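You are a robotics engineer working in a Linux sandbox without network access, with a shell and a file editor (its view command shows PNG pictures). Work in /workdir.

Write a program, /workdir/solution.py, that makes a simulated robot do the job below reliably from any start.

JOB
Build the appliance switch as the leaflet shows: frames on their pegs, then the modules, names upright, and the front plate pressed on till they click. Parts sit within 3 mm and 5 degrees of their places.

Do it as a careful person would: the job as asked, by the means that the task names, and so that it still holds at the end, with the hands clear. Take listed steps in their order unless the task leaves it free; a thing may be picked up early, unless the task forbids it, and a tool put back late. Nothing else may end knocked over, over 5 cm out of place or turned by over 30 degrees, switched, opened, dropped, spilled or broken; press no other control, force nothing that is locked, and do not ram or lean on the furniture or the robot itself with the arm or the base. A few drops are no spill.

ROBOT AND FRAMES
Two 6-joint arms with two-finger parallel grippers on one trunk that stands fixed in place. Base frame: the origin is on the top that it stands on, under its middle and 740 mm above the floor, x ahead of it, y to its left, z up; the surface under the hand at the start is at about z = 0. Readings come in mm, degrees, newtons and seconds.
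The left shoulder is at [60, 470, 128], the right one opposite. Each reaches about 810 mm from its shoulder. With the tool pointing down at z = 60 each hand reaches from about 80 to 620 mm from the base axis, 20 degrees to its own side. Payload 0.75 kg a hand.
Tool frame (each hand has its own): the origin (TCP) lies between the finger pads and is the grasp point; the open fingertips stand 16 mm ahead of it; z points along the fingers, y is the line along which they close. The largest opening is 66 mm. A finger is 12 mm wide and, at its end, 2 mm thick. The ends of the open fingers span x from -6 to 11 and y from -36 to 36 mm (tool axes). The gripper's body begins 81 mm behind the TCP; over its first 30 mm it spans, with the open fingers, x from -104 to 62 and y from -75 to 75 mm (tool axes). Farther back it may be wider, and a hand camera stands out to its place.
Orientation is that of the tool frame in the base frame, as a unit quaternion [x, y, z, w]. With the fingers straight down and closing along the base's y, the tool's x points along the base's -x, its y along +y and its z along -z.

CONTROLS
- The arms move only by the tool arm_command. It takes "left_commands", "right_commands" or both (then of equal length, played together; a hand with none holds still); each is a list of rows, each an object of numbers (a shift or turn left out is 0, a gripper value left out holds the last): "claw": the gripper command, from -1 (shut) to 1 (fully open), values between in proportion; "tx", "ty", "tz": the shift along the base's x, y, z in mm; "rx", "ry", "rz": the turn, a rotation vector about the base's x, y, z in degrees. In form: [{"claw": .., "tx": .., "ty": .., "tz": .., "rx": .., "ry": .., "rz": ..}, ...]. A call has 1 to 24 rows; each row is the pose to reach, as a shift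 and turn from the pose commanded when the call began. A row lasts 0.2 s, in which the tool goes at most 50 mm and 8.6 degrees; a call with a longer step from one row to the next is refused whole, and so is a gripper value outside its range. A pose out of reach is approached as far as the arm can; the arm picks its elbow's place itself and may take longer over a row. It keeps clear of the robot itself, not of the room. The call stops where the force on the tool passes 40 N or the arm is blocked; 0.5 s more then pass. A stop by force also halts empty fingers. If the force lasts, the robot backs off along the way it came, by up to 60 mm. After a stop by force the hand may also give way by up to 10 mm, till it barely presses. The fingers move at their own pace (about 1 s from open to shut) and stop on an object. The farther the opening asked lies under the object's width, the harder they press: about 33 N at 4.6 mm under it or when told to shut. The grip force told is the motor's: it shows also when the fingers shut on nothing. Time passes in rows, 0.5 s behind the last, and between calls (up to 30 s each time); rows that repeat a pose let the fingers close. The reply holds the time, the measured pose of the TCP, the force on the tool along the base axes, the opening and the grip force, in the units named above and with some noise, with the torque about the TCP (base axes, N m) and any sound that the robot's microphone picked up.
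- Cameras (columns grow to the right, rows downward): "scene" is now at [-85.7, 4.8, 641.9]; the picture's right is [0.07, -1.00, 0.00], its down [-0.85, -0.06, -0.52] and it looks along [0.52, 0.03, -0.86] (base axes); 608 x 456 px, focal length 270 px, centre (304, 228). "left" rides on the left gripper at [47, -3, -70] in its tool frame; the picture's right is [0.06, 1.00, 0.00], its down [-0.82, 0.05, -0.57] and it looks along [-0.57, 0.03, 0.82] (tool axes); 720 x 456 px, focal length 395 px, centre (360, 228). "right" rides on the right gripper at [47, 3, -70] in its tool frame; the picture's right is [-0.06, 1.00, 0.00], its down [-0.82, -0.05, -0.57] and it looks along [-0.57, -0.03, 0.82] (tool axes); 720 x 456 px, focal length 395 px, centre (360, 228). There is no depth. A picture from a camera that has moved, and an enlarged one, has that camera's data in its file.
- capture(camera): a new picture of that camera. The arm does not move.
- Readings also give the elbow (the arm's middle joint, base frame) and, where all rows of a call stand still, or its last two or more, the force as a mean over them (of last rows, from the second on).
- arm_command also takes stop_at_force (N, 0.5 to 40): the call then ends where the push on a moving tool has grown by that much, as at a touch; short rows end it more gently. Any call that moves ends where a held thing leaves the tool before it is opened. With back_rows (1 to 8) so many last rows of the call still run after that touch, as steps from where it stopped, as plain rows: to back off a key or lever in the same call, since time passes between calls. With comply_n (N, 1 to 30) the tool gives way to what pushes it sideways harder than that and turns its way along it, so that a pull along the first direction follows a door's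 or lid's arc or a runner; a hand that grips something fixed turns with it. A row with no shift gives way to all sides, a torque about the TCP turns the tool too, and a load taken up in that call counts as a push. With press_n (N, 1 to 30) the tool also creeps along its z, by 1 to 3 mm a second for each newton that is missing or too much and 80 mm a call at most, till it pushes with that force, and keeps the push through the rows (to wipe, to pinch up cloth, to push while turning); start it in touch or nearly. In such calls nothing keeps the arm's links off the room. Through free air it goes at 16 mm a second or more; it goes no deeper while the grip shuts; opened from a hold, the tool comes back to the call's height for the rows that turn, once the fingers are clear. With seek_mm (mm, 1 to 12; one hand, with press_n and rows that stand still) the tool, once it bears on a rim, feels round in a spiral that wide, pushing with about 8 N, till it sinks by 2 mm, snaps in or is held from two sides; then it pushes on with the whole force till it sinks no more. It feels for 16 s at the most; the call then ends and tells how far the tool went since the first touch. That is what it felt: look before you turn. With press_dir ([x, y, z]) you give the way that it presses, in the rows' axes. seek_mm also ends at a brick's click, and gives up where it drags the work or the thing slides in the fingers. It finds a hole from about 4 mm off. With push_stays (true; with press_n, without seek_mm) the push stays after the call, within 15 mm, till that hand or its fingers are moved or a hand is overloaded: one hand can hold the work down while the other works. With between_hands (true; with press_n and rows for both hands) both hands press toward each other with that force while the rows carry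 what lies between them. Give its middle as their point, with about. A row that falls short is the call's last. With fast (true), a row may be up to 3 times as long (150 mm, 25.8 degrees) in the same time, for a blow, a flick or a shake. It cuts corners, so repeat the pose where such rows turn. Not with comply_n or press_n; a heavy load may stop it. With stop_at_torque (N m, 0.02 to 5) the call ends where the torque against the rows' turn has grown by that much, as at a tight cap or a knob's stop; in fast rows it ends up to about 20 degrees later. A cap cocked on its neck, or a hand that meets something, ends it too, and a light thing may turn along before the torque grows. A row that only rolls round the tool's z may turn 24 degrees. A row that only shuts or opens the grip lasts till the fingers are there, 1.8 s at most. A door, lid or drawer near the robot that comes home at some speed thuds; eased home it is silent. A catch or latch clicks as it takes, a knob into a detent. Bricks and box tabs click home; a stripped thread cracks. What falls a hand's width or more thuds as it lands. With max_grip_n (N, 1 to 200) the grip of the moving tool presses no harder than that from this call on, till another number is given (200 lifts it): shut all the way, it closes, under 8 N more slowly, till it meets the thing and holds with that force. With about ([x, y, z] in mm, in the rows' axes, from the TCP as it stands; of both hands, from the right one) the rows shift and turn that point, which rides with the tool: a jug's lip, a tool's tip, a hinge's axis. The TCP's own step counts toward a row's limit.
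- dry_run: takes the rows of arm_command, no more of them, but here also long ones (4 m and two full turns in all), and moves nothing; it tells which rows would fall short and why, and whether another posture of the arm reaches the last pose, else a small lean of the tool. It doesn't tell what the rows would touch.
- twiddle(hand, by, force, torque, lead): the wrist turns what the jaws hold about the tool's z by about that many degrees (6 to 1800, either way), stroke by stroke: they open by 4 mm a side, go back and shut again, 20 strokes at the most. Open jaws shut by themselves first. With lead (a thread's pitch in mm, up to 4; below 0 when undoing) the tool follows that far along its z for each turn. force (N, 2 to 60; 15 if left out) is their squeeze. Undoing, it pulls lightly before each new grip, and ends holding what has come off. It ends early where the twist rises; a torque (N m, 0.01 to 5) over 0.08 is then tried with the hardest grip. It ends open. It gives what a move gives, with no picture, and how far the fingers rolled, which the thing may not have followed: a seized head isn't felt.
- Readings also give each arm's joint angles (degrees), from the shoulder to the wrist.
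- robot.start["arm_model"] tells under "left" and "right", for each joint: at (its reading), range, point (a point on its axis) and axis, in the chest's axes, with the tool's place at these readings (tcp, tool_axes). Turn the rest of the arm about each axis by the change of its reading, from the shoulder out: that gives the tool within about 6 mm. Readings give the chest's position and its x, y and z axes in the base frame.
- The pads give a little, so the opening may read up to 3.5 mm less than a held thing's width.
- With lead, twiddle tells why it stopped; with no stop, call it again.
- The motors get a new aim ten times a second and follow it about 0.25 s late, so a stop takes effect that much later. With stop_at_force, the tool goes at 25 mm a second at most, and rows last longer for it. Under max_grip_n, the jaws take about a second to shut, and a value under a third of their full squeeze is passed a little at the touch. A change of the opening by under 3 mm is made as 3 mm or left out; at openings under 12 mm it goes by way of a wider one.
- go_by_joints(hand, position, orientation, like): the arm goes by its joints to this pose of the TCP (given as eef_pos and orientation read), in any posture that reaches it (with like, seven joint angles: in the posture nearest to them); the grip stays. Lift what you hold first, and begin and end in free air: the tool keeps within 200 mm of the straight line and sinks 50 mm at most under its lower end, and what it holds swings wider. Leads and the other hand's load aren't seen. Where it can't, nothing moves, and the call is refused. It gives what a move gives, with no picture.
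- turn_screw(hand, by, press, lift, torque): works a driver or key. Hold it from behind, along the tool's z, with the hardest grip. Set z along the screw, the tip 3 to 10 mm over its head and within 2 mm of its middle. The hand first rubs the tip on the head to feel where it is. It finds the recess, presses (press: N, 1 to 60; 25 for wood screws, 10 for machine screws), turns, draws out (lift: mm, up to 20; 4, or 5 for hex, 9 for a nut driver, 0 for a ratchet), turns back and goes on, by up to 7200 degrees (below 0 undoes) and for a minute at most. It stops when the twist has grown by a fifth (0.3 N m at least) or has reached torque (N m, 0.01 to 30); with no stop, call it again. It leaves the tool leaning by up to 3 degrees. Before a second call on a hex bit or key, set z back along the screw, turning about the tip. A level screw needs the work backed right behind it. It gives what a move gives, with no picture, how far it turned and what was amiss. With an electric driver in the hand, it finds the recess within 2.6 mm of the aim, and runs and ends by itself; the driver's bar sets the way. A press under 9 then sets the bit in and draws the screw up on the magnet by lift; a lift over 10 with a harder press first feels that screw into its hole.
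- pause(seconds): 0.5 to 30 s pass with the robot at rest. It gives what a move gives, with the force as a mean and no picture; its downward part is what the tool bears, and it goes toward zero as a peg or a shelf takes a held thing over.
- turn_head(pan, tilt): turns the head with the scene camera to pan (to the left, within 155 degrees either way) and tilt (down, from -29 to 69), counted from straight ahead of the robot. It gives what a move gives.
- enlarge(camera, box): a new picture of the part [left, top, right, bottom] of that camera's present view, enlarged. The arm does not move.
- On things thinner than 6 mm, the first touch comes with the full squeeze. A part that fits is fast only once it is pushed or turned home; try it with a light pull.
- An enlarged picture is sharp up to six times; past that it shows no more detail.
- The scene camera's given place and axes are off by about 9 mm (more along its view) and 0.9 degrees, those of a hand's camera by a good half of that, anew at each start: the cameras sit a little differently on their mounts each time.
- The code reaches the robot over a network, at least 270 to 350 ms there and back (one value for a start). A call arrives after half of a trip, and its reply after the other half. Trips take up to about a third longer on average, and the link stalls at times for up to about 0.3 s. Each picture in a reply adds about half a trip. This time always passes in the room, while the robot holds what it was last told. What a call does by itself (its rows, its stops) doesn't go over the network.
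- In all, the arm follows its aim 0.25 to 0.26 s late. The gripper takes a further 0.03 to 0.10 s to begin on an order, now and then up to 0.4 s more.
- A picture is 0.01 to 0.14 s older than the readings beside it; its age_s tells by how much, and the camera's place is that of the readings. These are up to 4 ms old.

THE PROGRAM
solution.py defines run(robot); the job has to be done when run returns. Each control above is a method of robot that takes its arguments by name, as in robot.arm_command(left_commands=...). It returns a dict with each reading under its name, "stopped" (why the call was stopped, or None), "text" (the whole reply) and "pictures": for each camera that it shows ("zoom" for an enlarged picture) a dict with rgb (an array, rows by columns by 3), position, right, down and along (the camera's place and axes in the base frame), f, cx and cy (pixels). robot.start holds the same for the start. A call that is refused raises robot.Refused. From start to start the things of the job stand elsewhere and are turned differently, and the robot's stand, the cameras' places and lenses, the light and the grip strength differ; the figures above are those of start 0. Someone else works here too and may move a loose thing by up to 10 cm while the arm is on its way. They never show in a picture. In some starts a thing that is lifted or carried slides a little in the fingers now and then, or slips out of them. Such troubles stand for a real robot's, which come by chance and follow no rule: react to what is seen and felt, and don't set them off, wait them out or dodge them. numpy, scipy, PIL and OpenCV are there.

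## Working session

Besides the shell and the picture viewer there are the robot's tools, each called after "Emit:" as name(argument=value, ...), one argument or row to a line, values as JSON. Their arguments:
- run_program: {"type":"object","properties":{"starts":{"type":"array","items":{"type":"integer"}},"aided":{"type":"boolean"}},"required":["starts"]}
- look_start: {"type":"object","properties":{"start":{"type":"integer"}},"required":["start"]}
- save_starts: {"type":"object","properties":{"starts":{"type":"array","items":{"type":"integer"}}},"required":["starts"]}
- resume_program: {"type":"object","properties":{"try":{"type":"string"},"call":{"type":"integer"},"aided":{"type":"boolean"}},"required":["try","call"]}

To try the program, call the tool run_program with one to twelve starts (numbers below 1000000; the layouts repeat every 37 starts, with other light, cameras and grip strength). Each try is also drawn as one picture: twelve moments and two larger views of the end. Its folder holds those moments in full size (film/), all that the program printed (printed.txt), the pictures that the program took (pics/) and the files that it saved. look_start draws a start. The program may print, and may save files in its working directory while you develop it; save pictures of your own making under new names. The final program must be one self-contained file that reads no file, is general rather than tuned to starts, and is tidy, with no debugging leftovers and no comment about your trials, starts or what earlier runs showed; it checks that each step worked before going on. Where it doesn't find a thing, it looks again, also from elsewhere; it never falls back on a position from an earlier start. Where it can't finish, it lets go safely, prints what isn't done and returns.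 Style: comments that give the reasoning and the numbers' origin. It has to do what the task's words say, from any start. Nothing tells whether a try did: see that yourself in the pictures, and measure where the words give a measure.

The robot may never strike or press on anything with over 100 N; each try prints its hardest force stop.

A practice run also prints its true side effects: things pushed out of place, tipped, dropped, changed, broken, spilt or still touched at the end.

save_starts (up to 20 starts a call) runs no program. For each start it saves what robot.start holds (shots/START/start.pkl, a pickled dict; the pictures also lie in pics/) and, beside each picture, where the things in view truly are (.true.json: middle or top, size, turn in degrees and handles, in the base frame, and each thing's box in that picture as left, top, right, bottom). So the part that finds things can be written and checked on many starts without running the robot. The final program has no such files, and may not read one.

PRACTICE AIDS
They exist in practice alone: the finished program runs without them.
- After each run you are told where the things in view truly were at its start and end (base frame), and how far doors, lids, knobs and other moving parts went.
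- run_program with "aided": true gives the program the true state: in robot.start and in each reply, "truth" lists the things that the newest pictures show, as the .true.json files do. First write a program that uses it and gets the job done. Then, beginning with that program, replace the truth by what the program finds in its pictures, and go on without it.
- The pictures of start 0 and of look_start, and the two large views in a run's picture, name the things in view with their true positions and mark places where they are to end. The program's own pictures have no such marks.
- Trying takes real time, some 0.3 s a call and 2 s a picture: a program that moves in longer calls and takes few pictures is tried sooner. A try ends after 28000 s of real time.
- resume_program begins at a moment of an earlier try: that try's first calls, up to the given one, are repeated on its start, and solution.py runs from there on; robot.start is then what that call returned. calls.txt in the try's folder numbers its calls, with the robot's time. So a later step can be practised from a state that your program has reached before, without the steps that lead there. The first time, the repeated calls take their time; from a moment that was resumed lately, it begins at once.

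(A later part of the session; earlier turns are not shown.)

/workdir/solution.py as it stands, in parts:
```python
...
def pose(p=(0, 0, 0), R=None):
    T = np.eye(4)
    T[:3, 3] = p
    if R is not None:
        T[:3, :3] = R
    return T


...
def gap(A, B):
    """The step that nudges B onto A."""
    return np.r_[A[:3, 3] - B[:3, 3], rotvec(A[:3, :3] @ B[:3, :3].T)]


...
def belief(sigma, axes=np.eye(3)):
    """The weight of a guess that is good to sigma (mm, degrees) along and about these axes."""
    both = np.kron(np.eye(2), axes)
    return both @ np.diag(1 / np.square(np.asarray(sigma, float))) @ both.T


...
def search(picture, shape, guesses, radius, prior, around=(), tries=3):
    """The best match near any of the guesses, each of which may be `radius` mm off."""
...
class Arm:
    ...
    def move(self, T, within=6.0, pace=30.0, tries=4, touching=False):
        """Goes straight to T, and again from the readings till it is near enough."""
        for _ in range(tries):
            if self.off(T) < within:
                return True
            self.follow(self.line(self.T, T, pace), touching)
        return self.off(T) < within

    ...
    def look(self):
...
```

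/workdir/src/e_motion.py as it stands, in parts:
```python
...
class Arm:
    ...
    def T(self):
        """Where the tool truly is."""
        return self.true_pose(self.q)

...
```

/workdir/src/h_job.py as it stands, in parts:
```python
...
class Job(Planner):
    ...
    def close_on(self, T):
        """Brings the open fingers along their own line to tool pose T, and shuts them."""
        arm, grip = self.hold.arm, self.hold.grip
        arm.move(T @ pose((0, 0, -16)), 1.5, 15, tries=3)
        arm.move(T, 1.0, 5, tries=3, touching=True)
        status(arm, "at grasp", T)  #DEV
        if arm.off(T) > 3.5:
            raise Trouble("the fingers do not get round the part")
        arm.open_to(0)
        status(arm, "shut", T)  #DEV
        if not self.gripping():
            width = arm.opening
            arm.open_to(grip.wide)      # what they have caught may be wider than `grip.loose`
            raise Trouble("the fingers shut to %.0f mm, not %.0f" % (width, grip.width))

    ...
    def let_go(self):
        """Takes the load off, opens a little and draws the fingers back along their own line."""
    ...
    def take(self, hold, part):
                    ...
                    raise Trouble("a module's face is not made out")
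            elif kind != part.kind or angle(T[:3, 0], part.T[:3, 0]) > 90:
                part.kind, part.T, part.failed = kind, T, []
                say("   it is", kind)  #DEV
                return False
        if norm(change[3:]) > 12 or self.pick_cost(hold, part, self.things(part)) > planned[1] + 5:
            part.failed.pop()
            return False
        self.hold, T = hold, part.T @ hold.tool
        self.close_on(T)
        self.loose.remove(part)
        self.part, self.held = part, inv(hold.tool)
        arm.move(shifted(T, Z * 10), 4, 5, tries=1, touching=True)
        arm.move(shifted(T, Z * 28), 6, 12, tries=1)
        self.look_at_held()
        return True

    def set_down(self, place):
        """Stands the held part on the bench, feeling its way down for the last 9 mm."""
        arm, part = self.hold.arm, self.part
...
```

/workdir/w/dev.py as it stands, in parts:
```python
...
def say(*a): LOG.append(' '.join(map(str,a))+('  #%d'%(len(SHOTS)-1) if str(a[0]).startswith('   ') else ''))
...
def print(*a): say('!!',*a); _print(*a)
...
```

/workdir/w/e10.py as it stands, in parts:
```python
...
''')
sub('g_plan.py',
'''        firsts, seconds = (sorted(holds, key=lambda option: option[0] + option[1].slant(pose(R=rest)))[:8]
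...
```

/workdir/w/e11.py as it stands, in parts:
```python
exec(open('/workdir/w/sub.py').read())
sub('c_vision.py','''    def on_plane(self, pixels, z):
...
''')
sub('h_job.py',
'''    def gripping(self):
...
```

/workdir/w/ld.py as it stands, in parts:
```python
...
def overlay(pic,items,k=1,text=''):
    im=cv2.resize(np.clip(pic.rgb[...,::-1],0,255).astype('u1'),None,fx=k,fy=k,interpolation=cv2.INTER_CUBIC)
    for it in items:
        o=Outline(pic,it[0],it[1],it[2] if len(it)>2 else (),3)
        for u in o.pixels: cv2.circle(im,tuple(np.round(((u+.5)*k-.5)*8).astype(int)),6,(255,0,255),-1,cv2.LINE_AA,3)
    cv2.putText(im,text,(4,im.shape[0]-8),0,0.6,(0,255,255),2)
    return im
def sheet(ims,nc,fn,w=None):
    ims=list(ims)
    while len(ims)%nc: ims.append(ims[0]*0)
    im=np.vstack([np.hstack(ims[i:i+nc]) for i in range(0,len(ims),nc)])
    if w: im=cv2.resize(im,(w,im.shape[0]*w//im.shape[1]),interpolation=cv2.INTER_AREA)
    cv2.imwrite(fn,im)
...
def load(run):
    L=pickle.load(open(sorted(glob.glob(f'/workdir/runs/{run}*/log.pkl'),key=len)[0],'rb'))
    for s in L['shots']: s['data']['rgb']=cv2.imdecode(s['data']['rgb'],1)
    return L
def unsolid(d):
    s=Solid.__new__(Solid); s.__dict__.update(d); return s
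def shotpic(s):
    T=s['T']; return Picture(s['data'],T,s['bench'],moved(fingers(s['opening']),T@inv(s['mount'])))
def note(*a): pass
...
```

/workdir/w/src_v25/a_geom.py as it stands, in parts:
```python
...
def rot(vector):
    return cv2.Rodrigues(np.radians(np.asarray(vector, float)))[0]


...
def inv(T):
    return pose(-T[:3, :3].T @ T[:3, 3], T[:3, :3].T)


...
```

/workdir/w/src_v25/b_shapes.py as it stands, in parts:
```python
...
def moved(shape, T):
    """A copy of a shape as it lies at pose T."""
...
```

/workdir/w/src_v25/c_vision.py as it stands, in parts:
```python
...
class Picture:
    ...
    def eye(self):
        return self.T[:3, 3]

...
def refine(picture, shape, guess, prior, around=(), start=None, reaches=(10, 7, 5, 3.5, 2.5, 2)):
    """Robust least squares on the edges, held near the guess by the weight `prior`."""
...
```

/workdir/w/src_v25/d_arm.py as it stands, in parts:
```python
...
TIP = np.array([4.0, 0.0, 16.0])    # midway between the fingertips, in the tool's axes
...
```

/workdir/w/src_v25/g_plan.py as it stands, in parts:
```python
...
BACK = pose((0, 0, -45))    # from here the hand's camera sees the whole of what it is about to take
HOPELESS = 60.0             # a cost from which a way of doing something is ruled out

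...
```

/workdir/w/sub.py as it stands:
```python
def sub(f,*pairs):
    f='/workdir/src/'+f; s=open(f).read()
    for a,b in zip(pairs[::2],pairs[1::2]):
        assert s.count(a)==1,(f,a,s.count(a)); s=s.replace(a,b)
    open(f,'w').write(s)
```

View /workdir/w/a.png

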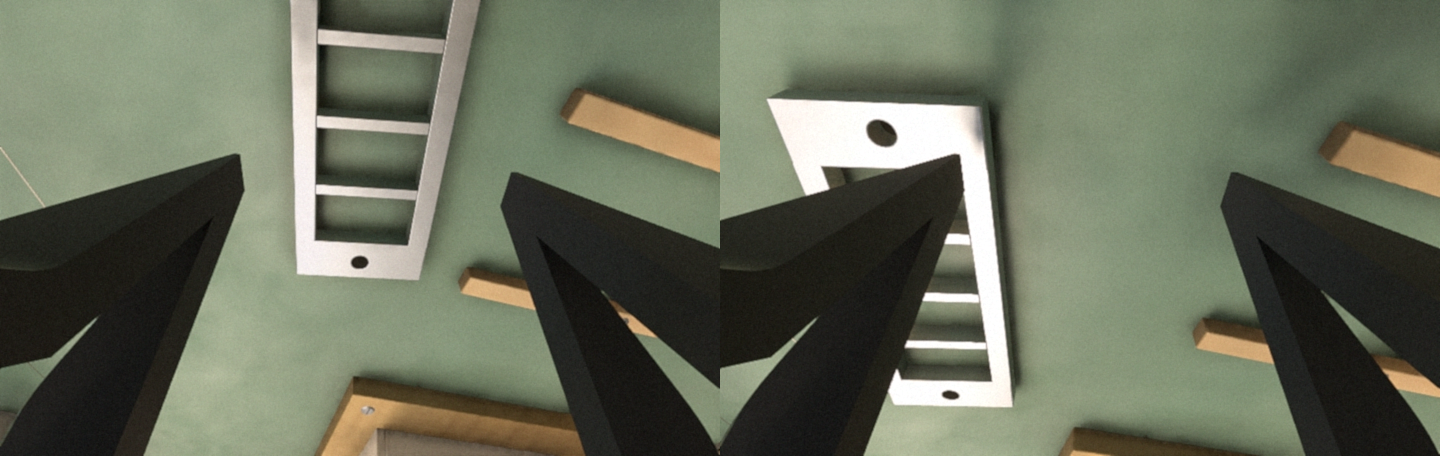

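```bash
cd /workdir; python3 - <<'EOF'
exec(open('/workdir/w/sub.py').read())
sub('h_job.py',
'''        arm.move(T @ pose((0, 0, -16)), 1.5, 15, tries=3)
        arm.move(T, 1.0, 5, tries=3, touching=True)
''','''        arm.move(T @ NEAR, 1.5, 15, tries=3)
        arm.move(T, 1.0, 5, tries=3, touching=True)
''',
'''        self.hold, T = hold, part.T @ hold.tool
        self.close_on(T)
''','''        self.hold, T = hold, part.T @ hold.tool
        # A last look, so that the fingers don't come down on a part that was moved meanwhile.
        arm.move(T @ NEAR, 1.5, 15, tries=3)
        last = search(arm.look(), shape, [part.T], 5, belief((3, 3, 3, 2, 2, 2)), things)
        note("last", shape, last)  #DEV
        say("   last", part.kind, round(last.score, 2), last.points, round(match.score, 2), gap(last.T, part.T))  #DEV
        if last.score < 0.3:
            self.let_go()
            return False
        self.close_on(T)
''')
sub('g_plan.py',
'''HOPELESS = 60.0 ''','''NEAR = pose((0, 0, -16))    # here the fingertips are still clear of it
HOPELESS = 60.0 ''')
EOF
bash w/mk.sh; grep -n "def search" -B1 -A22 solution.py; grep -n "def let_go" -A12 solution.py
```

```text
449-
450:def search(picture, shape, guesses, radius, prior, around=(), tries=3):
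451-    """The best match near any of the guesses, each of which may be `radius` mm off."""
452-    scale = picture.scale(guesses[0][:3, 3])
453-    width = np.clip(radius * scale / 9, 2, 6)
454-    image = cv2.GaussianBlur(picture.sharp, (0, 0), width / 2)
455-    rough = []
456-    for guess in guesses:
457-        outline = Outline(picture, shape, guess, around, max(5, 3 * scale))
458-        if len(outline) >= 12:
459-            rough += [(score, guess, shifted(guess, shift))
460-                      for score, shift in outline.best_shifts(picture, image, guess, radius, width)]
461-    rough.sort(key=rating, reverse=True)
462-    matches = [refine(picture, shape, guess, prior, around, start)
463-               for _, guess, start in rough[:tries]]
464-    return max(matches, key=lambda match: match.score, default=Match(guesses[0]))
465-
466-
467-def find_mount(side, data, opening):
468-    """The camera's true pose in the tool's axes, from three outline edges of each open finger.
469-
470-    The pose that the robot tells is off by some 5 mm, more than any fit here allows.
471-    """
472-    points, ways = [], []
1686:    def let_go(self):
1687-        """Takes the load off, opens a little and draws the fingers back along their own line."""
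1688-        arm = self.hold.arm
1689-        self.part = None
1690-        arm.push(0 * Z, arm.q)
1691-        T = arm.T
1692-        if arm.opening > 5:
1693-            arm.open_to(max(arm.opening, self.hold.grip.loose))
1694-        arm.move(T @ pose((0, 0, -14)), 4, 5, tries=1, touching=True)
1695-        arm.move(T @ BACK, 8, tries=1)
1696-
1697-    def take(self, hold, part):
1698-        """Picks a part up, unless a close look shows that it isn't as planned for."""
```

```bash
cd /workdir; python3 - <<'EOF'
exec(open('/workdir/w/sub.py').read())
sub('h_job.py',
'''        if last.score < 0.3:
            self.let_go()
''','''        if last.score < 0.3:
            arm.move(T @ BACK, 8, tries=1)
''')
EOF
bash w/mk.sh
```

```text
(no output)
```

Emit:
run_program(
  starts=[135,145,146,147],
)

```text
start 135: the program ran to its end; ended at 1220 s after 652 calls; force stops 0; side effects: none; picture: runs/047_start135/film.png
truly, at the start (base frame, mm): grid frame middle [160.0, 281.0, 4.0], turned -77.0 degrees; grid frame middle [244.0, 231.0, 12.0], turned -89.0 degrees; red switch module middle [426.0, -230.0, 20.0], turned -97.0 degrees; fuse module middle [217.0, -106.0, 18.0], turned -72.0 degrees; black switch module middle [343.0, -121.0, 12.0], turned 65.0 degrees; fuse module middle [242.0, -157.0, 18.0], turned -93.0 degrees; blue switch module middle [373.0, -324.0, 12.0], turned -49.0 degrees; fuse module middle [184.0, -225.0, 18.0], turned -78.0 degrees; green switch module middle [443.0, -127.0, 20.0], turned -62.0 degrees; fuse module middle [215.0, -311.0, 18.0], turned -125.0 degrees; brass front plate middle [263.0, 478.0, 8.0], turned -65.0 degrees; grid switch leaflet middle [546.0, 138.0, 133.0], turned -98.0 degrees
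truly, at the end (base frame, mm): red switch module middle [320.0, 77.0, 52.0], turned -90.0 degrees; fuse module middle [260.0, 77.0, 51.0], turned -90.0 degrees; black switch module middle [321.0, 52.0, 52.0], turned -90.0 degrees; fuse module middle [259.0, 52.0, 51.0], turned -90.0 degrees; blue switch module middle [320.0, 27.0, 52.0], turned -90.0 degrees; fuse module middle [260.0, 27.0, 51.0], turned -90.0 degrees; green switch module middle [321.0, 2.0, 52.0], turned -90.0 degrees; fuse module middle [259.0, 2.0, 51.0], turned -90.0 degrees; brass front plate middle [290.0, 40.0, 54.0], turned -90.0 degrees; grid switch leaflet middle [546.0, 138.0, 133.0], turned -98.0 degrees
The switch is built.

start 145: the program ran to its end; ended at 1210 s after 628 calls; force stops 0; side effects: none; picture: runs/047_start145/film.png
truly, at the start (base frame, mm): grid frame middle [164.0, 248.0, 11.0], turned -87.0 degrees; grid frame middle [325.0, 233.0, 9.0], turned -88.0 degrees; red switch module middle [318.0, -253.0, 20.0], turned -68.0 degrees; fuse module middle [129.0, -104.0, 18.0], turned -67.0 degrees; black switch module middle [326.0, -119.0, 12.0], turned -3.0 degrees; fuse module middle [218.0, -119.0, 12.0], turned 84.0 degrees; blue switch module middle [367.0, -333.0, 20.0], turned -113.0 degrees; fuse module middle [273.0, -194.0, 18.0], turned -85.0 degrees; green switch module middle [346.0, -181.0, 20.0], turned -78.0 degrees; fuse module middle [96.0, -180.0, 12.0], turned 11.0 degrees; brass front plate middle [409.0, 497.0, 8.0], turned 168.0 degrees; grid switch leaflet middle [519.0, -43.0, 133.0], turned -97.0 degrees
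truly, at the end (base frame, mm): red switch module middle [270.0, 77.0, 52.0], turned -90.0 degrees; fuse module middle [210.0, 77.0, 51.0], turned -90.0 degrees; black switch module middle [271.0, 52.0, 52.0], turned -90.0 degrees; fuse module middle [209.0, 27.0, 51.0], turned 90.0 degrees; blue switch module middle [270.0, 27.0, 52.0], turned -90.0 degrees; fuse module middle [209.0, 52.0, 51.0], turned -90.0 degrees; green switch module middle [270.0, 2.0, 52.0], turned -90.0 degrees; fuse module middle [209.0, 2.0, 51.0], turned 90.0 degrees; brass front plate middle [240.0, 40.0, 54.0], turned 90.0 degrees; insulating tape middle [590.0, -460.0, 10.0], turned -90.0 degrees
green switch: the green is no longer where it was
The switch is built.

start 146: the program ran to its end; ended at 1269 s after 655 calls; force stops 0; side effects: none; picture: runs/047_start146/film.png
truly, at the start (base frame, mm): grid frame middle [109.0, 141.0, 4.0], turned -95.0 degrees; grid frame middle [295.0, 165.0, 12.0], turned -90.0 degrees; red switch module middle [391.0, -346.0, 20.0], turned -61.0 degrees; fuse module middle [184.0, -225.0, 12.0], turned 17.0 degrees; black switch module middle [325.0, -212.0, 20.0], turned -112.0 degrees; fuse module middle [217.0, -294.0, 18.0], turned -95.0 degrees; blue switch module middle [299.0, -344.0, 20.0], turned -84.0 degrees; fuse module middle [159.0, -364.0, 12.0], turned 4.0 degrees; green switch module middle [323.0, -272.0, 20.0], turned -96.0 degrees; fuse module middle [97.0, -315.0, 12.0], turned 177.0 degrees; brass front plate middle [324.0, 361.0, 8.0], turned 135.0 degrees; grid switch leaflet middle [482.0, -67.0, 133.0], turned -92.0 degrees; insulating tape middle [590.0, -560.0, 10.0], turned -90.0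 degrees
truly, at the end (base frame, mm): red switch module middle [269.0, -23.0, 52.0], turned -90.0 degrees; fuse module middle [209.0, -47.0, 51.0], turned -90.0 degrees; black switch module middle [269.0, -48.0, 52.0], turned -90.0 degrees; fuse module middle [210.0, -23.0, 51.0], turned -90.0 degrees; blue switch module middle [269.0, -73.0, 52.0], turned -90.0 degrees; fuse module middle [209.0, -97.0, 51.0], turned 90.0 degrees; green switch module middle [269.0, -98.0, 52.0], turned -90.0 degrees; fuse module middle [209.0, -72.0, 51.0], turned 90.0 degrees; brass front plate middle [240.0, -60.0, 54.0], turned 90.0 degrees; insulating tape middle [590.0, -560.0, 10.0], turned -90.0 degrees
near frame: the frame is no longer where it was
The switch is built.

start 147: the program ran to its end; ended at 1585 s after 793 calls; force stops 0; side effects: none; picture: runs/047_start147/film.png
truly, at the start (base frame, mm): grid frame middle [91.0, 157.0, 4.0], turned -58.0 degrees; grid frame middle [351.0, 229.0, 8.0], turned -90.0 degrees; red switch module middle [390.0, -214.0, 20.0], turned -110.0 degrees; fuse module middle [88.0, -119.0, 18.0], turned -114.0 degrees; black switch module middle [319.0, -159.0, 12.0], turned -157.0 degrees; fuse module middle [158.0, -165.0, 12.0], turned -98.0 degrees; blue switch module middle [392.0, -288.0, 20.0], turned -80.0 degrees; green switch module middle [286.0, -263.0, 20.0], turned -73.0 degrees; fuse module middle [192.0, -372.0, 18.0], turned -115.0 degrees; brass front plate middle [401.0, 451.0, 8.0], turned -84.0 degrees; grid switch leaflet middle [527.0, 101.0, 133.0], turned -81.0 degrees
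truly, at the end (base frame, mm): red switch module middle [269.0, 27.0, 52.0], turned -90.0 degrees; fuse module middle [210.0, 28.0, 51.0], turned -90.0 degrees; black switch module middle [270.0, 2.0, 52.0], turned -90.0 degrees; fuse module middle [210.0, -47.0, 51.0], turned 90.0 degrees; blue switch module middle [270.0, -23.0, 52.0], turned -90.0 degrees; fuse module middle [209.0, 3.0, 51.0], turned -90.0 degrees; green switch module middle [271.0, -48.0, 52.0], turned -90.0 degrees; fuse module middle [210.0, -22.0, 51.0], turned -90.0 degrees; brass front plate middle [240.0, -10.0, 54.0], turned -90.0 degrees; insulating tape middle [590.0, -510.0, 10.0], turned -90.0 degrees
far frame: the left arm stopped in row 5 (left hand): the held thing left the tool; the commanded pose is now the measured one
red switch: the fingers shut to 44 mm, not 34
red switch: the red switch does not sit right
The switch is built.
```

```bash
cd /workdir; grep -h "^   last" runs/047_*/log.txt | awk '{print $3, $2, $4, $5}' | sort -n | head -14 | tr '\n' ';'; echo; grep -h "^   last" runs/047_*/log.txt | wc -l; grep "lacks" runs/047_*/log.txt; grep -n -B14 -A14 "fingers shut to" runs/047_start147/log.txt | cut -c1-190
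```

```text
0.62 module 178 0.7;0.66 module 166 0.69;0.68 module 195 0.69;0.73 module 209 0.54;0.74 module 196 0.75;0.75 module 257 0.83;0.75 plate 482 0.76;0.76 frame 757 0.81;0.77 frame 681 0.79;0.78 frame 748 0.81;0.78 fuse 284 0.79;0.79 blue 291 0.84;0.8 frame 712 0.82;0.8 plate 478 0.79;
59
runs/047_start135/log.txt:  travel lacks 11.4 3
runs/047_start145/log.txt:  travel lacks 5.2 5
runs/047_start145/log.txt:  travel lacks 4 5
runs/047_start145/log.txt:  travel lacks 4 5
runs/047_start145/log.txt:  travel lacks 2.5 3
runs/047_start145/log.txt:  travel lacks 0.4 1
runs/047_start147/log.txt:  travel lacks 11.8 5
81-     8 N [-0.  -3.5 16.2 -0.8  0.1  0.2] F [2.4, 2.5, 12.1] o32.9 c135 
82-     12 N [ 0.  -3.4 16.3 -0.8  0.   0.1] F [2.9, -1.4, 16.5] o32.9 c136 
83-     16 N [ 0.  -3.3 16.3 -0.7 -0.1  0.2] F [-1.5, -6.4, 16.5] o32.9 c137 
84-     20 N [-0.1 -3.3 16.2 -0.5 -0.1  0.2] F [3.3, -3.4, 22.0] o32.9 c138 
85-     24 N [-0.  -3.4 16.1 -0.6 -0.1  0.2] F [1.5, -5.5, 26.1] o32.9 c139 
86-     28 N [-0.  -3.8 15.6 -0.7 -0.2  0.2] F [0.5, -9.0, 27.2] o32.9 c140 
87-   box 0.66 1249 [-0.8  2.1  0.8 -0.5 -0.4  0.1]  #50
88-   row 0.59 471 [ 0.1 -0.1 -0.4  0.1  0.1 -0.1]  #50
89-   placed 0.29 175 [-0.9 -5.  16.  -2.   1.9  0.2] False  #50
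90-   box 0.65 1076 [ 0.1  0.3 -0.2  0.1 -0.5 -0. ]  #51
91-   row 0.51 435 [ 0.1  0.  -0.   0.   0.  -0.1]  #51
92-   placed 0.34 247 [-1.6 -2.6  2.2  5.6 -3.5  1. ] False  #51
93-     at grasp [-0.6  1.  -1.3  0.1  0.1 -0.3] F [-1.7, 3.2, 0.9] o47.8 c153 
94-     shut [-0.5  0.8 -1.2  0.1  0.1 -0.3] F [-2.5, 5.7, -0.7] o43.7 c154 
95:!! red switch: the fingers shut to 44 mm, not 34
96-   box 0.66 949 [-2.   0.2  0.8 -0.3 -0.2 -0.3]  #52
97-   row 0.48 218 [ 0.3 -0.2 -0.1  0.1  0.  -0. ]  #52
98-   placed 0.25 194 [-0.6  0.8 -1.5 -0.5 -6.4  0.4] False  #52
99-!! red switch: the red switch does not sit right
100-  found plate [400.1 448.5   1.4] 95 0 0.88
101-  found module [  85.9 -119.3   25.5] 66 1 0.98
102-  found module [  84.7 -207.1   27.4] 50 1 0.9
103-  found module [ 318.2 -158.9   14.9] 22 84 0.88
104-  found fuse [ 189.1 -371.4   25.3] 65 1 0.85
105-  found module [ 156.7 -162.6   12.9] 91 88 0.84
106-  found green [ 283.  -262.9   24.7] -73 1 0.83
107-  found blue [ 388.8 -290.    23.7] -81 0 0.81
108-  box hunt 1.1 [273.9 -26.   50. ] -90 5 -25.3
109-  box hunt 2.91 [269.8  16.9  65.7] -90 56 2.7
```

```bash
cd /workdir; grep -h -B1 "no longer where" runs/047_*/log.txt | grep part; sed -n '58,81p;109,135p' runs/047_start147/log.txt | cut -c1-170; cat w/show.py
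```

```text
   part 0.03 215 [-12.  -14.    1.3   0.8   0.2  -0.9]  #59
   part 0.09 554 [11.7  4.5 -0.8 -0.3  0.2 -6.1]  #25
     down [-0.1  0.8  5.8  0.  -0.  -0.1] F [0.2, -2.7, 2.3] o50.8 c101 
     down [-0.4  1.1  0.2  0.3  0.   0. ] F [-2.3, 7.5, 0.2] o50.8 c102 
   box 0.63 861 [ 0.3  0.1  0.  -0.5 -0.3  0. ]  #44
   placed 0.55 580 [-0.  -0.1 -0.1  0.8 -0.3  0. ] False  #44
red switch : red [ 385.7 -216.6   23.2] direct (0.3, 'right', 0, 0) shift None call 106 shot 45
   part 0.81 251 [ 2.6  2.9 -0.  -0.2  0.8  0.2]  #45
   last red 0.87 313 0.81 [ 0.   0.2 -0.1 -0.2  0.2 -0. ]  #46
     at grasp [-1.5  0.1 -0.   0.1 -0.  -0.3] F [-6.2, -3.2, -0.2] o48.1 c115 
     shut [-0.7  0.6  0.4  0.3 -0.2 -0.2] F [-1.8, -0.8, 2.0] o32.9 c116 
   held 0.72 [-0.2 -0.   0.8  0.2 -0.2 -0.1]  #47
   held 0.77 [-0.   0.   0.1 -0.   0.   0. ]  #48
   box 0.6 732 [-1.1  2.7  0.8 -0.3 -0.4  0.2]  #48
   row 0.5 284 [-0.   0.1 -0.1  0.   0.  -0. ]  #48
   held 0.59 [ -5.    0.2   2.7  -0.6 -14.8   0. ]  #49
   box 0.54 908 [-0.8  2.8  0.4 -0.2 -0.4  0.2]  #49
   row 0.46 397 [ 0.   0.4  0.1 -0.  -0.  -0.1]  #49
     aligned [-0.3 -0.1 23.6 -0.   0.1  0.1] F [-5.0, -9.8, -1.2] o32.9 c128 
     down [ 0.4 -0.4 18.9  0.  -0.2  0.1] F [0.3, -2.1, 1.7] o32.9 c129 
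     down [ 0.7 -0.1 17.1  0.1 -0.1 -0. ] F [-3.7, -6.8, 2.3] o32.9 c130 
     down [ 0.7 -0.1 17.1  0.1 -0.1 -0. ] F [-0.2, -1.4, 7.0] o32.9 c131 
     down [ 0.8 -0.1 17.1  0.1 -0.1 -0. ] F [1.1, -0.3, 8.4] o32.9 c132 
     8 N [ 0.7 -0.1 17.   0.1 -0.  -0.2] F [3.0, 4.2, 10.1] o32.9 c133 
     12 N [-0.1 -3.2 16.3 -0.6  0.1 -0. ] F [0.9, 0.1, 10.9] o32.9 c134 
     8 N [-0.  -3.5 16.2 -0.8  0.1  0.2] F [2.4, 2.5, 12.1] o32.9 c135 
  box hunt 2.91 [269.8  16.9  65.7] -90 56 2.7
  box hunt 1.45 [269.8  16.9  65.8] -90 56 2.8
  box hunt 2.9 [269.8  16.9  65.7] -90 56 2.7
  box hunt 2.9 [269.8  16.9  65.7] -90 56 2.7
  found module [269.8  16.9  65.7] -90 56 2.91
red switch : module [269.8  16.9  65.7] direct None shift (5.5, 'right', 45, 0, -30, array([124., 152.]), 90) call 183 shot 69
   part 0.8 135 [-0.2  2.5  0.3 -0.1 -0.2  0. ]  #69
   last module 0.84 162 0.8 [-0.  -0.  -0.2  0.1  0.1  0. ]  #70
     at grasp [-0.3 -0.4 -0.1  0.5  0.4 -0. ] F [-2.6, -6.4, 0.7] o57.7 c188 
     shut [-0.1 -0.3 -0.1  0.3  0.1  0.2] F [-3.4, -7.5, 0.2] o43.7 c189 
   held 0.77 [-0.4 -0.   0.2 -0.1 -0.2  0.1]  #71
   held 0.76 [-0.  -0.   0.  -0.1  0.2  0. ]  #72
     down [-0.4 -1.8  3.  -0.2  0.1 -0.2] F [0.9, 0.1, -2.0] o43.7 c197 
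     down [-0.9 -0.6 -0.4 -0.   0.1 -0. ] F [-1.4, -11.5, 1.7] o43.7 c198 
     down [-0.8  2.4 -0.4  0.7  0.   0. ] F [-1.2, -5.9, 3.9] o43.7 c199 
     down [-1.   2.3 -0.4  0.7  0.2  0.1] F [0.2, 2.0, 4.8] o43.7 c200 
red switch : module [  85.9 -119.3   25.5] direct (1.8, 'right', 0, 0) shift None call 204 shot 73
  travel lacks 11.8 5
   part 0.92 145 [ 1.5 -0.  -2.1 -0.6 -0.2 -0.2]  #73
   it is fuse  #73
red switch : module [123.  154.3  21.6] direct (2.0, 'left', 0, 0) shift None call 209 shot 74
   part 0.92 147 [-3.3 -0.8  1.8 -0.6 -0.  -0.3]  #74
   it is red  #74
red switch : red [119.8 153.5  23.4] direct (2.0, 'left', 180, 0) shift None call 213 shot 75
   part 0.9 249 [ 1.6  0.4  0.1 -0.1 -0.4  0. ]  #75
   last red 0.9 311 0.9 [-0.2  0.3 -0.1 -0.1  0.   0. ]  #76
     at grasp [-0.3  1.6  0.   0.1  0.1  0.1] F [-1.4, 6.2, 0.0] o47.8 c219 
import sys,pickle,cv2,numpy as np
L=pickle.load(open(sys.argv[1],'rb'))['log']
idx=eval(sys.argv[2]); nc=int(sys.argv[3]) if len(sys.argv)>3 else 3
ims=[]
for i in idx:
    im=cv2.resize(L[i]['pic']['rgb'][...,::-1].copy(),(660,418),interpolation=cv2.INTER_AREA); cv2.putText(im,f"{i} {L[i]['tag']}",(4,18),0,0.6,(0,0,255),2); ims.append(im)
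while len(ims)%nc: ims.append(ims[0]*0)
cv2.imwrite(sys.argv[4] if len(sys.argv)>4 else 'w/a.png',np.vstack([np.hstack(ims[i:i+nc]) for i in range(0,len(ims),nc)]))
```

```bash
cd /workdir; cat > w/t62.py <<'EOF'
import glob,re
rows=[]
for f in sorted(glob.glob('/workdir/runs/0[2-4]*/log.txt')):
    L=open(f).read().split('\n'); i=0
    while i<len(L):
        m=re.match(r'\s+aligned \[(.*?)\]',L[i])
        if m and float(m.group(1).split()[2])>21.5 and ' o3' in L[i]:
            seq=[]; i+=1
            while True:
                m=re.match(r'\s+(down|\d+ N) \[(.*?)\]',L[i])
                if not m: break
                seq.append((m.group(1).replace(' N',''),float(m.group(2).split()[2]),'heard' in L[i])); i+=1
            rows.append((f.split('/')[-2],seq))
        else: i+=1
print(len(rows))
for name,seq in rows:
    if any(t!='down' and int(t)>=12 and 11<h<18 for t,h,c in seq): print(name,' '.join('%s:%.0f%s'%(t[0] if t=='down' else t,h,'*'*c) for t,h,c in seq))
EOF
python3 w/t62.py
```

```text
205
021_start60 d:20 d:17 d:16 8:14 12:12 12:9 12:8 16:6 20:4 20:2 20:2 24:1 28:0*
021_start60 d:22 d:18 d:16 8:15 12:13 12:10 12:9 16:8 20:6 24:6 28:6
021_start61 d:21 d:18 d:14 8:14 12:14 16:9 16:8 20:7 24:5 24:1*
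021_start61 d:21 d:18 d:17 d:16 8:14 12:12 16:12 20:11 24:10 28:5 28:4
021_start61 d:21 d:19 d:17 d:15 8:15 12:12 12:9 12:8 16:8 20:8 24:7 28:7
021_start61 d:22 d:20 d:17 d:16 8:16 12:12 12:9 12:8 16:8 20:7 24:7 28:7
021_start62 d:22 d:19 d:17 d:16 8:15 12:12 12:12 16:8 16:7 20:4 20:1*
021_start62 d:20 d:16 8:15 12:12 12:11 16:8 16:8 20:6 24:6 28:6
021_start62 d:20 d:15 8:13 12:12 16:8 16:6 20:6 24:6 28:6
021_start63 d:21 d:20 d:16 8:15 12:12 12:8 12:8 16:6 20:0*
021_start63 d:20 d:19 d:16 8:16 12:12 12:9 12:8 16:8 20:8 24:7 28:2*
021_start64 d:20 d:16 8:14 12:13 16:7 16:6 20:6 24:5 28:5
021_start64 d:21 d:19 d:16 8:15 12:14 16:8 16:6 16:6 20:5 24:1*
021_start66 d:20 d:17 d:15 8:15 12:12 12:11 16:8 16:8 20:7 24:5 28:5
021_start68 d:22 d:20 d:18 d:16 8:15 12:12 12:10 12:8 16:7 20:6 24:6 28:5
021_start68 d:22 d:21 d:18 d:16 8:14 12:12 12:9 12:8 16:6 20:6 24:2 24:0*
021_start68 d:22 d:18 d:16 8:14 12:13 16:8 16:8 20:7 24:6 28:3 28:1*
021_start69 d:21 d:19 d:15 8:14 12:12 16:11 20:10 24:10 28:10
021_start69 d:24 d:20 d:17 8:16 12:13 12:12 16:10 20:10 24:4*
021_start69 d:21 d:18 d:18 d:19 8:16 8:16 12:14 16:9 16:8 20:8 24:7 28:6
021_start69 d:21 d:20 d:16 8:15 12:13 16:8 16:8 20:4 20:1*
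021_start73 d:21 d:18 d:16 8:14 12:11 12:9 12:8 16:5 16:5 20:2 20:1*
021_start73 d:20 d:16 8:15 12:11 12:8 12:8 16:6 20:6 24:2 24:0*
021_start73 d:20 d:18 d:15 8:13 12:13 16:7 16:5 20:5 24:5 28:5
023_start62 d:22 d:18 d:15 8:12 8:12 12:12 16:8 16:7 20:6 24:6 28:6
023_start63 d:22 d:18 d:16 8:16 12:16 16:10 16:9 20:8 24:8 28:8
023_start64 d:26 d:26 8:24 12:18 12:16 8:7
023_start64 d:21 d:20 d:20 8:20 12:15 8:15 12:10 12:7 12:7 16:6 20:6 24:0*
024_start62 d:20 d:18 d:16 8:15 12:14 16:9 16:8 20:6 24:4 28:0*
024_start63 d:21 d:17 d:16 8:15 12:12 12:10 12:10 16:8 16:8 20:8 24:6 28:6
024_start63 d:23 d:22 d:22 d:21 8:19 12:16 8:14 12:14 16:8 16:7 20:7 24:3 24:1*
024_start64 d:20 d:20 d:20 8:20 12:14 8:12 8:10 8:8 12:6 16:4 16:0*
024_start66 d:23 d:21 d:18 d:16 8:16 12:14 16:13 20:12 24:8 24:4 24:1*
024_start66 d:22 d:18 d:16 8:14 12:14 16:7 16:6 20:2 20:-0*
028_start44 d:20 d:17 8:16 12:15 16:12 16:8 16:7 20:7 24:4 24:1*
028_start53 d:24 d:21 d:18 d:16 8:14 12:14 16:8 16:7 20:6 24:6 28:3 28:0*
028_start53 d:23 d:19 d:18 d:16 8:15 12:11 12:8 12:7 16:7 20:6 24:6 28:4 28:1*
028_start53 d:20 d:17 8:16 12:12 12:12 16:8 16:7 20:7 24:3 24:1*
028_start53 d:21 d:19 d:16 8:15 12:14 16:8 16:8 20:7 24:4 24:1*
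028_start53 d:21 d:19 d:16 8:16 12:15 16:11 16:9 20:9 24:8 28:8
028_start64 d:21 d:20 d:20 8:20 12:14 8:14 12:8 12:7 16:6 20:3 20:0*
028_start64 d:20 d:16 8:15 12:11 12:8 12:7 16:7 20:7 24:6 28:0*
047_start135 d:23 d:21 d:17 8:16 12:14 16:11 16:10 20:9 24:8 28:6 28:6
047_start135 d:21 d:17 8:15 12:14 16:10 16:9 20:8 24:7 28:3 28:1*
047_start135 d:22 d:18 d:16 8:15 12:13 12:11 16:8 16:8 20:8 24:8 28:6
047_start135 d:21 d:16 8:14 12:11 12:8 12:8 16:7 20:5 20:5 24:5 28:4
047_start145 d:22 d:21 d:19 d:17 d:16 8:15 12:14 16:8 16:7 20:6 24:3 24:1*
047_start145 d:22 d:18 d:16 8:16 12:12 12:9 12:9 16:6 16:6 20:6 24:1*
047_start145 d:22 d:20 d:18 d:17 8:16 12:15 16:9 16:8 20:8 24:5 24:1*
047_start145 d:20 d:16 8:16 12:11 12:8 12:8 16:8 20:7 24:4 24:1*
047_start145 d:21 d:20 d:20 8:17 8:15 12:14 16:13 20:11 20:7 20:2 20:0*
047_start146 d:22 d:18 d:16 8:15 12:14 16:9 16:7 20:6 24:3 24:0*
047_start146 d:20 d:17 d:16 8:14 12:13 16:8 16:8 20:6 24:6 28:6
047_start146 d:21 d:18 d:16 8:15 12:14 16:9 16:8 20:7 24:7 28:6
047_start147 d:19 d:17 d:17 d:17 8:17 12:16 8:16 12:16 16:16 20:16 24:16 28:16
```

```bash
cd /workdir; cat > w/t63.py <<'EOF'
exec(open('/workdir/w/ld.py').read())
L=load('047_start147'); ims=[]
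s=L['shots'][49]; pic=shotpic(s); T=s['T']@inv(s['mount'])
fits={t:([unsolid(d) for d in sh],P,sc) for t,sh,P,sc in s['fits']}
shape,P,sc=fits['held']; things=moved(fits['box'][0],fits['box'][1])
prior=belief((4,1.5,4,2,8,3),T[:3,:3]); P0=P
ims.append(overlay(pic,[(shape,P,things)],2,'as used %.2f'%sc)[150:620,400:1040])
for i in range(3):
    m=refine(pic,shape,P,prior,things)
    g=[P@pose(R=np.eye(3))]; held=inv(T)@P
    guesses=[T@pose(TIP+Z*slide,rot(Y*tip))@pose(-TIP)@held for slide in (0,4) for tip in (-12,0,12)]
    m2=search(pic,shape,guesses,6,prior,things)
    print(round(m.score,2),gap(m.T,P0),round(m2.score,2),gap(m2.T,P0))
    P=max(m,m2,key=lambda m:m.score).T if m.score<.65 else m.T
ims.append(overlay(pic,[(shape,P,things)],2,'again')[150:620,400:1040])
sheet(ims,2,'/workdir/w/a.png')
EOF
python3 w/t63.py; grep -h "^   held" runs/0[2-4]*/log.txt | sed 's/[][]/ /g' | awk '{d=sqrt($3^2+$4^2+$5^2+$6^2+$7^2+$8^2); n++; if(d>6){m++; s=s" "$2"/"int(d)}} END{print n,m,s}'
```

```text
0.59 [ 0.05  0.   -0.01  0.03 -0.18  0.09] 0.59 [ 0.06 -0.02 -0.12  0.11 -0.2   0.12]
0.59 [ 0.07  0.   -0.02  0.03 -0.25  0.12] 0.59 [ 0.07 -0.01 -0.08  0.09 -0.25  0.13]
0.59 [ 0.07  0.01  0.    0.02 -0.26  0.12] 0.59 [ 0.08 -0.01 -0.08  0.1  -0.27  0.14]
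1331 63  0.71/12 0.67/6 0.66/7 0.62/8 0.65/7 0.84/7 0.6/6 0.8/8 0.86/6 0.76/6 0.79/8 0.42/16 0.45/15 0.84/10 0.92/10 0.82/9 0.81/7 0.63/12 0.63/32 0.32/17 0.81/8 0.77/8 0.71/16 0.3/10 0.35/18 0.66/8 0.77/6 0.3/20 0.24/32 0.46/25 0.74/10 0.7/9 0.71/8 0.74/9 0.52/13 0.9/15 0.92/13 0.91/13 0.77/7 0.89/13 0.77/6 0.8/21 0.78/7 0.81/21 0.72/6 0.81/8 0.73/21 0.74/7 0.79/10 0.81/8 0.8/6 0.79/7 0.76/16 0.77/9 0.81/6 0.55/6 0.76/6 0.71/8 0.72/10 0.6/8 0.78/7 0.47/6 0.59/15
```

View /workdir/w/a.png

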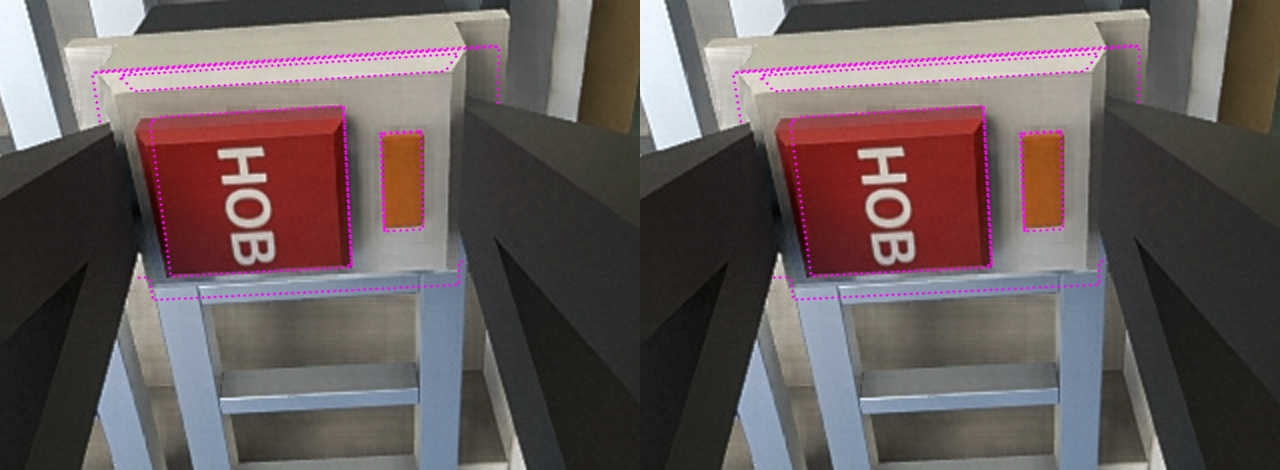

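```bash
cd /workdir; cat > w/t63.py <<'EOF'
exec(open('/workdir/w/ld.py').read())
L=load('047_start147'); ims=[]
def get(i):
    s=L['shots'][i]; T=s['T']@inv(s['mount'])
    fits={t:([unsolid(d) for d in sh],P,sc) for t,sh,P,sc in s['fits']}
    return shotpic(s),T,fits
pic0,T0,f0=get(48); pic,T,f=get(49)
shape=f['held'][0]; held=inv(T0)@f0['held'][1]; things=moved(f['box'][0],f['box'][1])
prior=belief((4,1.5,4,2,8,3),T[:3,:3])
ims.append(overlay(pic0,[(shape,T0@held,things)],2,'48')[100:620,400:1040])
ims.append(overlay(pic,[(shape,T@held,things)],2,'49 with 48')[100:620,400:1040])
m=refine(pic,shape,T@held,prior,things); print('refine',m.score,m.points,gap(inv(T)@m.T,held))
ims.append(overlay(pic,[(shape,m.T,things)],2,'refined')[100:620,400:1040])
for slide in (0,4):
  for tip in (-12,-6,0,6,12):
    g=T@pose(TIP+Z*slide,rot(Y*tip))@pose(-TIP)@held
    m=search(pic,shape,[g],6,prior,things); print(slide,tip,round(m.score,2),m.points,gap(inv(T)@m.T,held))
sheet(ims,3,'/workdir/w/a.png')
EOF
python3 w/t63.py; sed -n '/^class Outline/,/^def search/p' src/c_vision.py
```

```text
refine 0.5580048047458012 324 [ 0.48 -0.07  0.07  0.14  1.99  0.16]
0 -12 0.61 341 [ -4.28  -0.12   0.21   0.51 -15.6    0.14]
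0 -6 0.72 335 [-0.07 -0.    0.31 -0.    0.19  0.  ]
0 0 0.56 324 [ 0.48 -0.07  0.07  0.14  1.99  0.16]
0 6 0.57 341 [ 0.77 -0.1  -0.05  0.27  2.91  0.17]
0 12 0.72 335 [-0.07 -0.    0.33  0.    0.2  -0.  ]
4 -12 0.59 355 [ -5.02   0.22   2.69  -0.65 -14.75  -0.06]
4 -6 0.72 335 [-0.07 -0.01  0.33  0.    0.2  -0.  ]
4 0 0.72 335 [-0.07 -0.01  0.33  0.    0.2  -0.  ]
4 6 0.57 341 [ 0.76 -0.1  -0.03  0.28  2.89  0.2 ]
4 12 0.57 341 [ 0.77 -0.1  -0.04  0.3   2.91  0.17]
class Outline:
    """Points on the visible edges of a shape at pose T, with the colour step expected at each."""

    def __init__(self, picture, shape, T, around, spacing):
        solids, eye = moved(shape, T), picture.eye
        ends = []
        for solid in solids:
            facing = (solid.normals @ eye > solid.offsets)[solid.edge_faces].sum(1)
            ends.append(solid.corners[solid.edges[facing == 1 if solid.smooth else facing > 0]])
        ends = np.concatenate(ends)
        flat = picture.project(ends)
        counts = np.clip(np.linalg.norm(flat[:, 1] - flat[:, 0], axis=1) / spacing, 1, 150)
        counts = counts.astype(int)
        share = np.concatenate([(np.arange(n) + 0.5) / n for n in counts])[:, None]
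        start = np.repeat(ends[:, 0], counts, 0)
        along = np.repeat(ends[:, 1] - ends[:, 0], counts, 0)
        points = start + along * share
        pixels = picture.project(points)
        tangent = unit(picture.project(points + 0.1 * unit(along)) - pixels)
        across = np.c_[-tangent[:, 1], tangent[:, 0]]

        # One ray on the edge tells whether it is hidden, one on each side what colours meet there.
        rays = picture.rays(np.vstack([pixels, pixels + 1.2 * across, pixels - 1.2 * across]))
        depth, paint, normal = cast(solids + list(around) + picture.blockers, eye, rays)
        colours = tone(paint, normal).reshape(3, -1, 3)
        step = colours[1] - colours[2]
        # Two solids that join in one face show no edge; any other step may vary by this much.
        seam = (paint.reshape(3, -1)[1] == paint.reshape(3, -1)[2]) & (np.abs(step).sum(1) < 20)
        play = (colours * SHEEN[paint].reshape(3, -1, 1))[1:].sum(0) * (1, 0.4, 0.4)
        contrast = np.hypot(np.linalg.norm(step, axis=1), 0.5 * np.linalg.norm(play, axis=1))
        keep = depth[:len(points)] > (points - eye) @ picture.T[:3, 2] - 0.3
        keep &= picture.inside(pixels) & (contrast > 40) & ~seam
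        if shape[0].paint != PAINTS.index("finger"):
            for side in BOTH:
                beside = picture.rays(pixels + side * 4 * across)
                keep &= cast(picture.blockers, eye, beside)[1] != PAINTS.index("finger")
        self.local = apply(inv(T), points[keep])
        self.pixels, self.across, self.step = pixels[keep], across[keep], step[keep]
        self.play, self.contrast = play[keep], contrast[keep]
        self.weight = np.minimum(self.contrast / 120, 1)

    def __len__(self):
        return len(self.local)

    def likeness(self, steps, full, some=slice(None)):
        """For colour steps (points by tries by 3): their size in the expected sense, and 0 to 1
        for how like the expected they are, with 1 from a share `full` of its size."""
        step, play = self.step[some, None], self.play[some, None]
        share = ((steps / min(3 * full, 1) - step) * play).sum(2) / ((play ** 2).sum(2) + 1)
        rise = np.maximum((steps * unit(step + play * np.clip(share, -1, 1)[..., None])).sum(2), 0)
        cosine = rise / (np.linalg.norm(steps, axis=2) + 1e-6)
        return rise, cosine ** 3 * np.minimum(rise / (full * self.contrast[some, None]), 1)

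    def best_shifts(self, picture, image, T, radius, width):
        """The level shifts of up to `radius` mm that fit best, each with its score."""
        span = np.arange(0, radius + 1e-3, 0.75 * width / picture.scale(T[:3, 3]))
        span = np.r_[-span[:0:-1], span]
        shifts = np.stack(np.meshgrid(span, span, [0]), -1).reshape(-1, 3)
        some = slice(0, None, 1 + len(self) // 250)
        at = picture.project(apply(T, self.local[some])[:, None] + shifts)
        half = self.across[some, None] * width
        like = self.likeness(sample(image, at + half) - sample(image, at - half), 0.7, some)[1]
        scores = self.weight[some] @ like / self.weight[some].sum()
        scores *= 1 - 0.08 * (shifts ** 2).sum(1) / (radius + 1) ** 2
        peaks = scores == cv2.dilate(scores.reshape(len(span), -1), np.ones((5, 5))).ravel()
        return [(scores[i], shifts[i]) for i in np.argsort(-scores * peaks)[:2] if peaks[i]]

    def nearest_edges(self, picture, reach):
        """For each point: how far off the picture's edge lies (pixels), and how like it is."""
        offsets = np.arange(-reach - 2.5, reach + 2.6, 0.5)
        line = self.pixels[:, None] + self.across[:, None] * offsets[:, None]
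        aside = self.across[:, None, ::-1] * (1, -1)
        profile = sum(sample(picture.sharp, line + k * aside) for k in (-1, 0, 1)) / 3
        # The cameras blur colour twice as much as brightness, so its step is taken twice as wide.
        steps = np.dstack([(profile[:, 6:-2] - profile[:, 2:-6])[..., :1],
                           (profile[:, 8:] - profile[:, :-8])[..., 1:]])
        offsets = offsets[4:-4]
        rise, like = self.likeness(steps, 0.16)
        like = like[:, 1:-1] * (rise[:, 1:-1] >= rise[:, 2:]) * (rise[:, 1:-1] >= rise[:, :-2])
        merit = like * np.sqrt(np.abs(rise[:, 1:-1])) * np.exp(-(offsets[1:-1] / reach) ** 2 * .6)
        i, j = np.arange(len(like)), merit.argmax(1)
        a, b, c = rise[i, j], rise[i, j + 1], rise[i, j + 2]
        peak = np.clip((a - c) / np.minimum(a - 2 * b + c, -1e-6), -1, 1)
        return offsets[j + 1] + peak / 4, like[i, j]


class Match:
    """A fitted pose T, the share of the outline that was found, and the pose's covariance."""

    def __init__(self, T, score=0.0, points=0, spread=None):
        self.T, self.score, self.points, self.spread = T, score, points, spread


def belief(sigma, axes=np.eye(3)):
    """The weight of a guess that is good to sigma (mm, degrees) along and about these axes."""
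    both = np.kron(np.eye(2), axes)
    return both @ np.diag(1 / np.square(np.asarray(sigma, float))) @ both.T


def refine(picture, shape, guess, prior, around=(), start=None, reaches=(10, 7, 5, 3.5, 2.5, 2)):
    """Robust least squares on the edges, held near the guess by the weight `prior`."""
    T = guess if start is None else start
    for reach in reaches:
        outline = Outline(picture, shape, T, around, 5)
        if len(outline) < 12:
            return Match(T)
        offsets, like = outline.nearest_edges(picture, reach)
        points = apply(T, outline.local)
        slopes = np.array([((picture.project(apply(nudge(T, 0.01 * e), outline.local))
                             - outline.pixels) * outline.across).sum(1) for e in np.eye(6)]).T * 100
        # Neighbouring points err alike, so some 60 of them are all that counts.
        trust = outline.weight * like * min(1, 60 / len(points)) / (reach / 5) ** 2
        step = np.zeros(6)
        for softness in (reach, reach / 2, reach / 3, reach / 4, reach / 4):
            weights = trust / (1 + ((offsets - slopes @ step) / softness) ** 2) ** 2
            information = slopes.T @ (slopes * weights[:, None]) + prior
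            step = np.linalg.solve(information,
                                   slopes.T @ (weights * offsets) + prior @ gap(guess, T))
        T = nudge(T, step)
    found = like * np.exp(-((offsets - slopes @ step) / 1.5) ** 2)
    score = outline.weight @ found / outline.weight.sum()
    return Match(T, score, len(outline), np.linalg.inv(information))


def search(picture, shape, guesses, radius, prior, around=(), tries=3):
```

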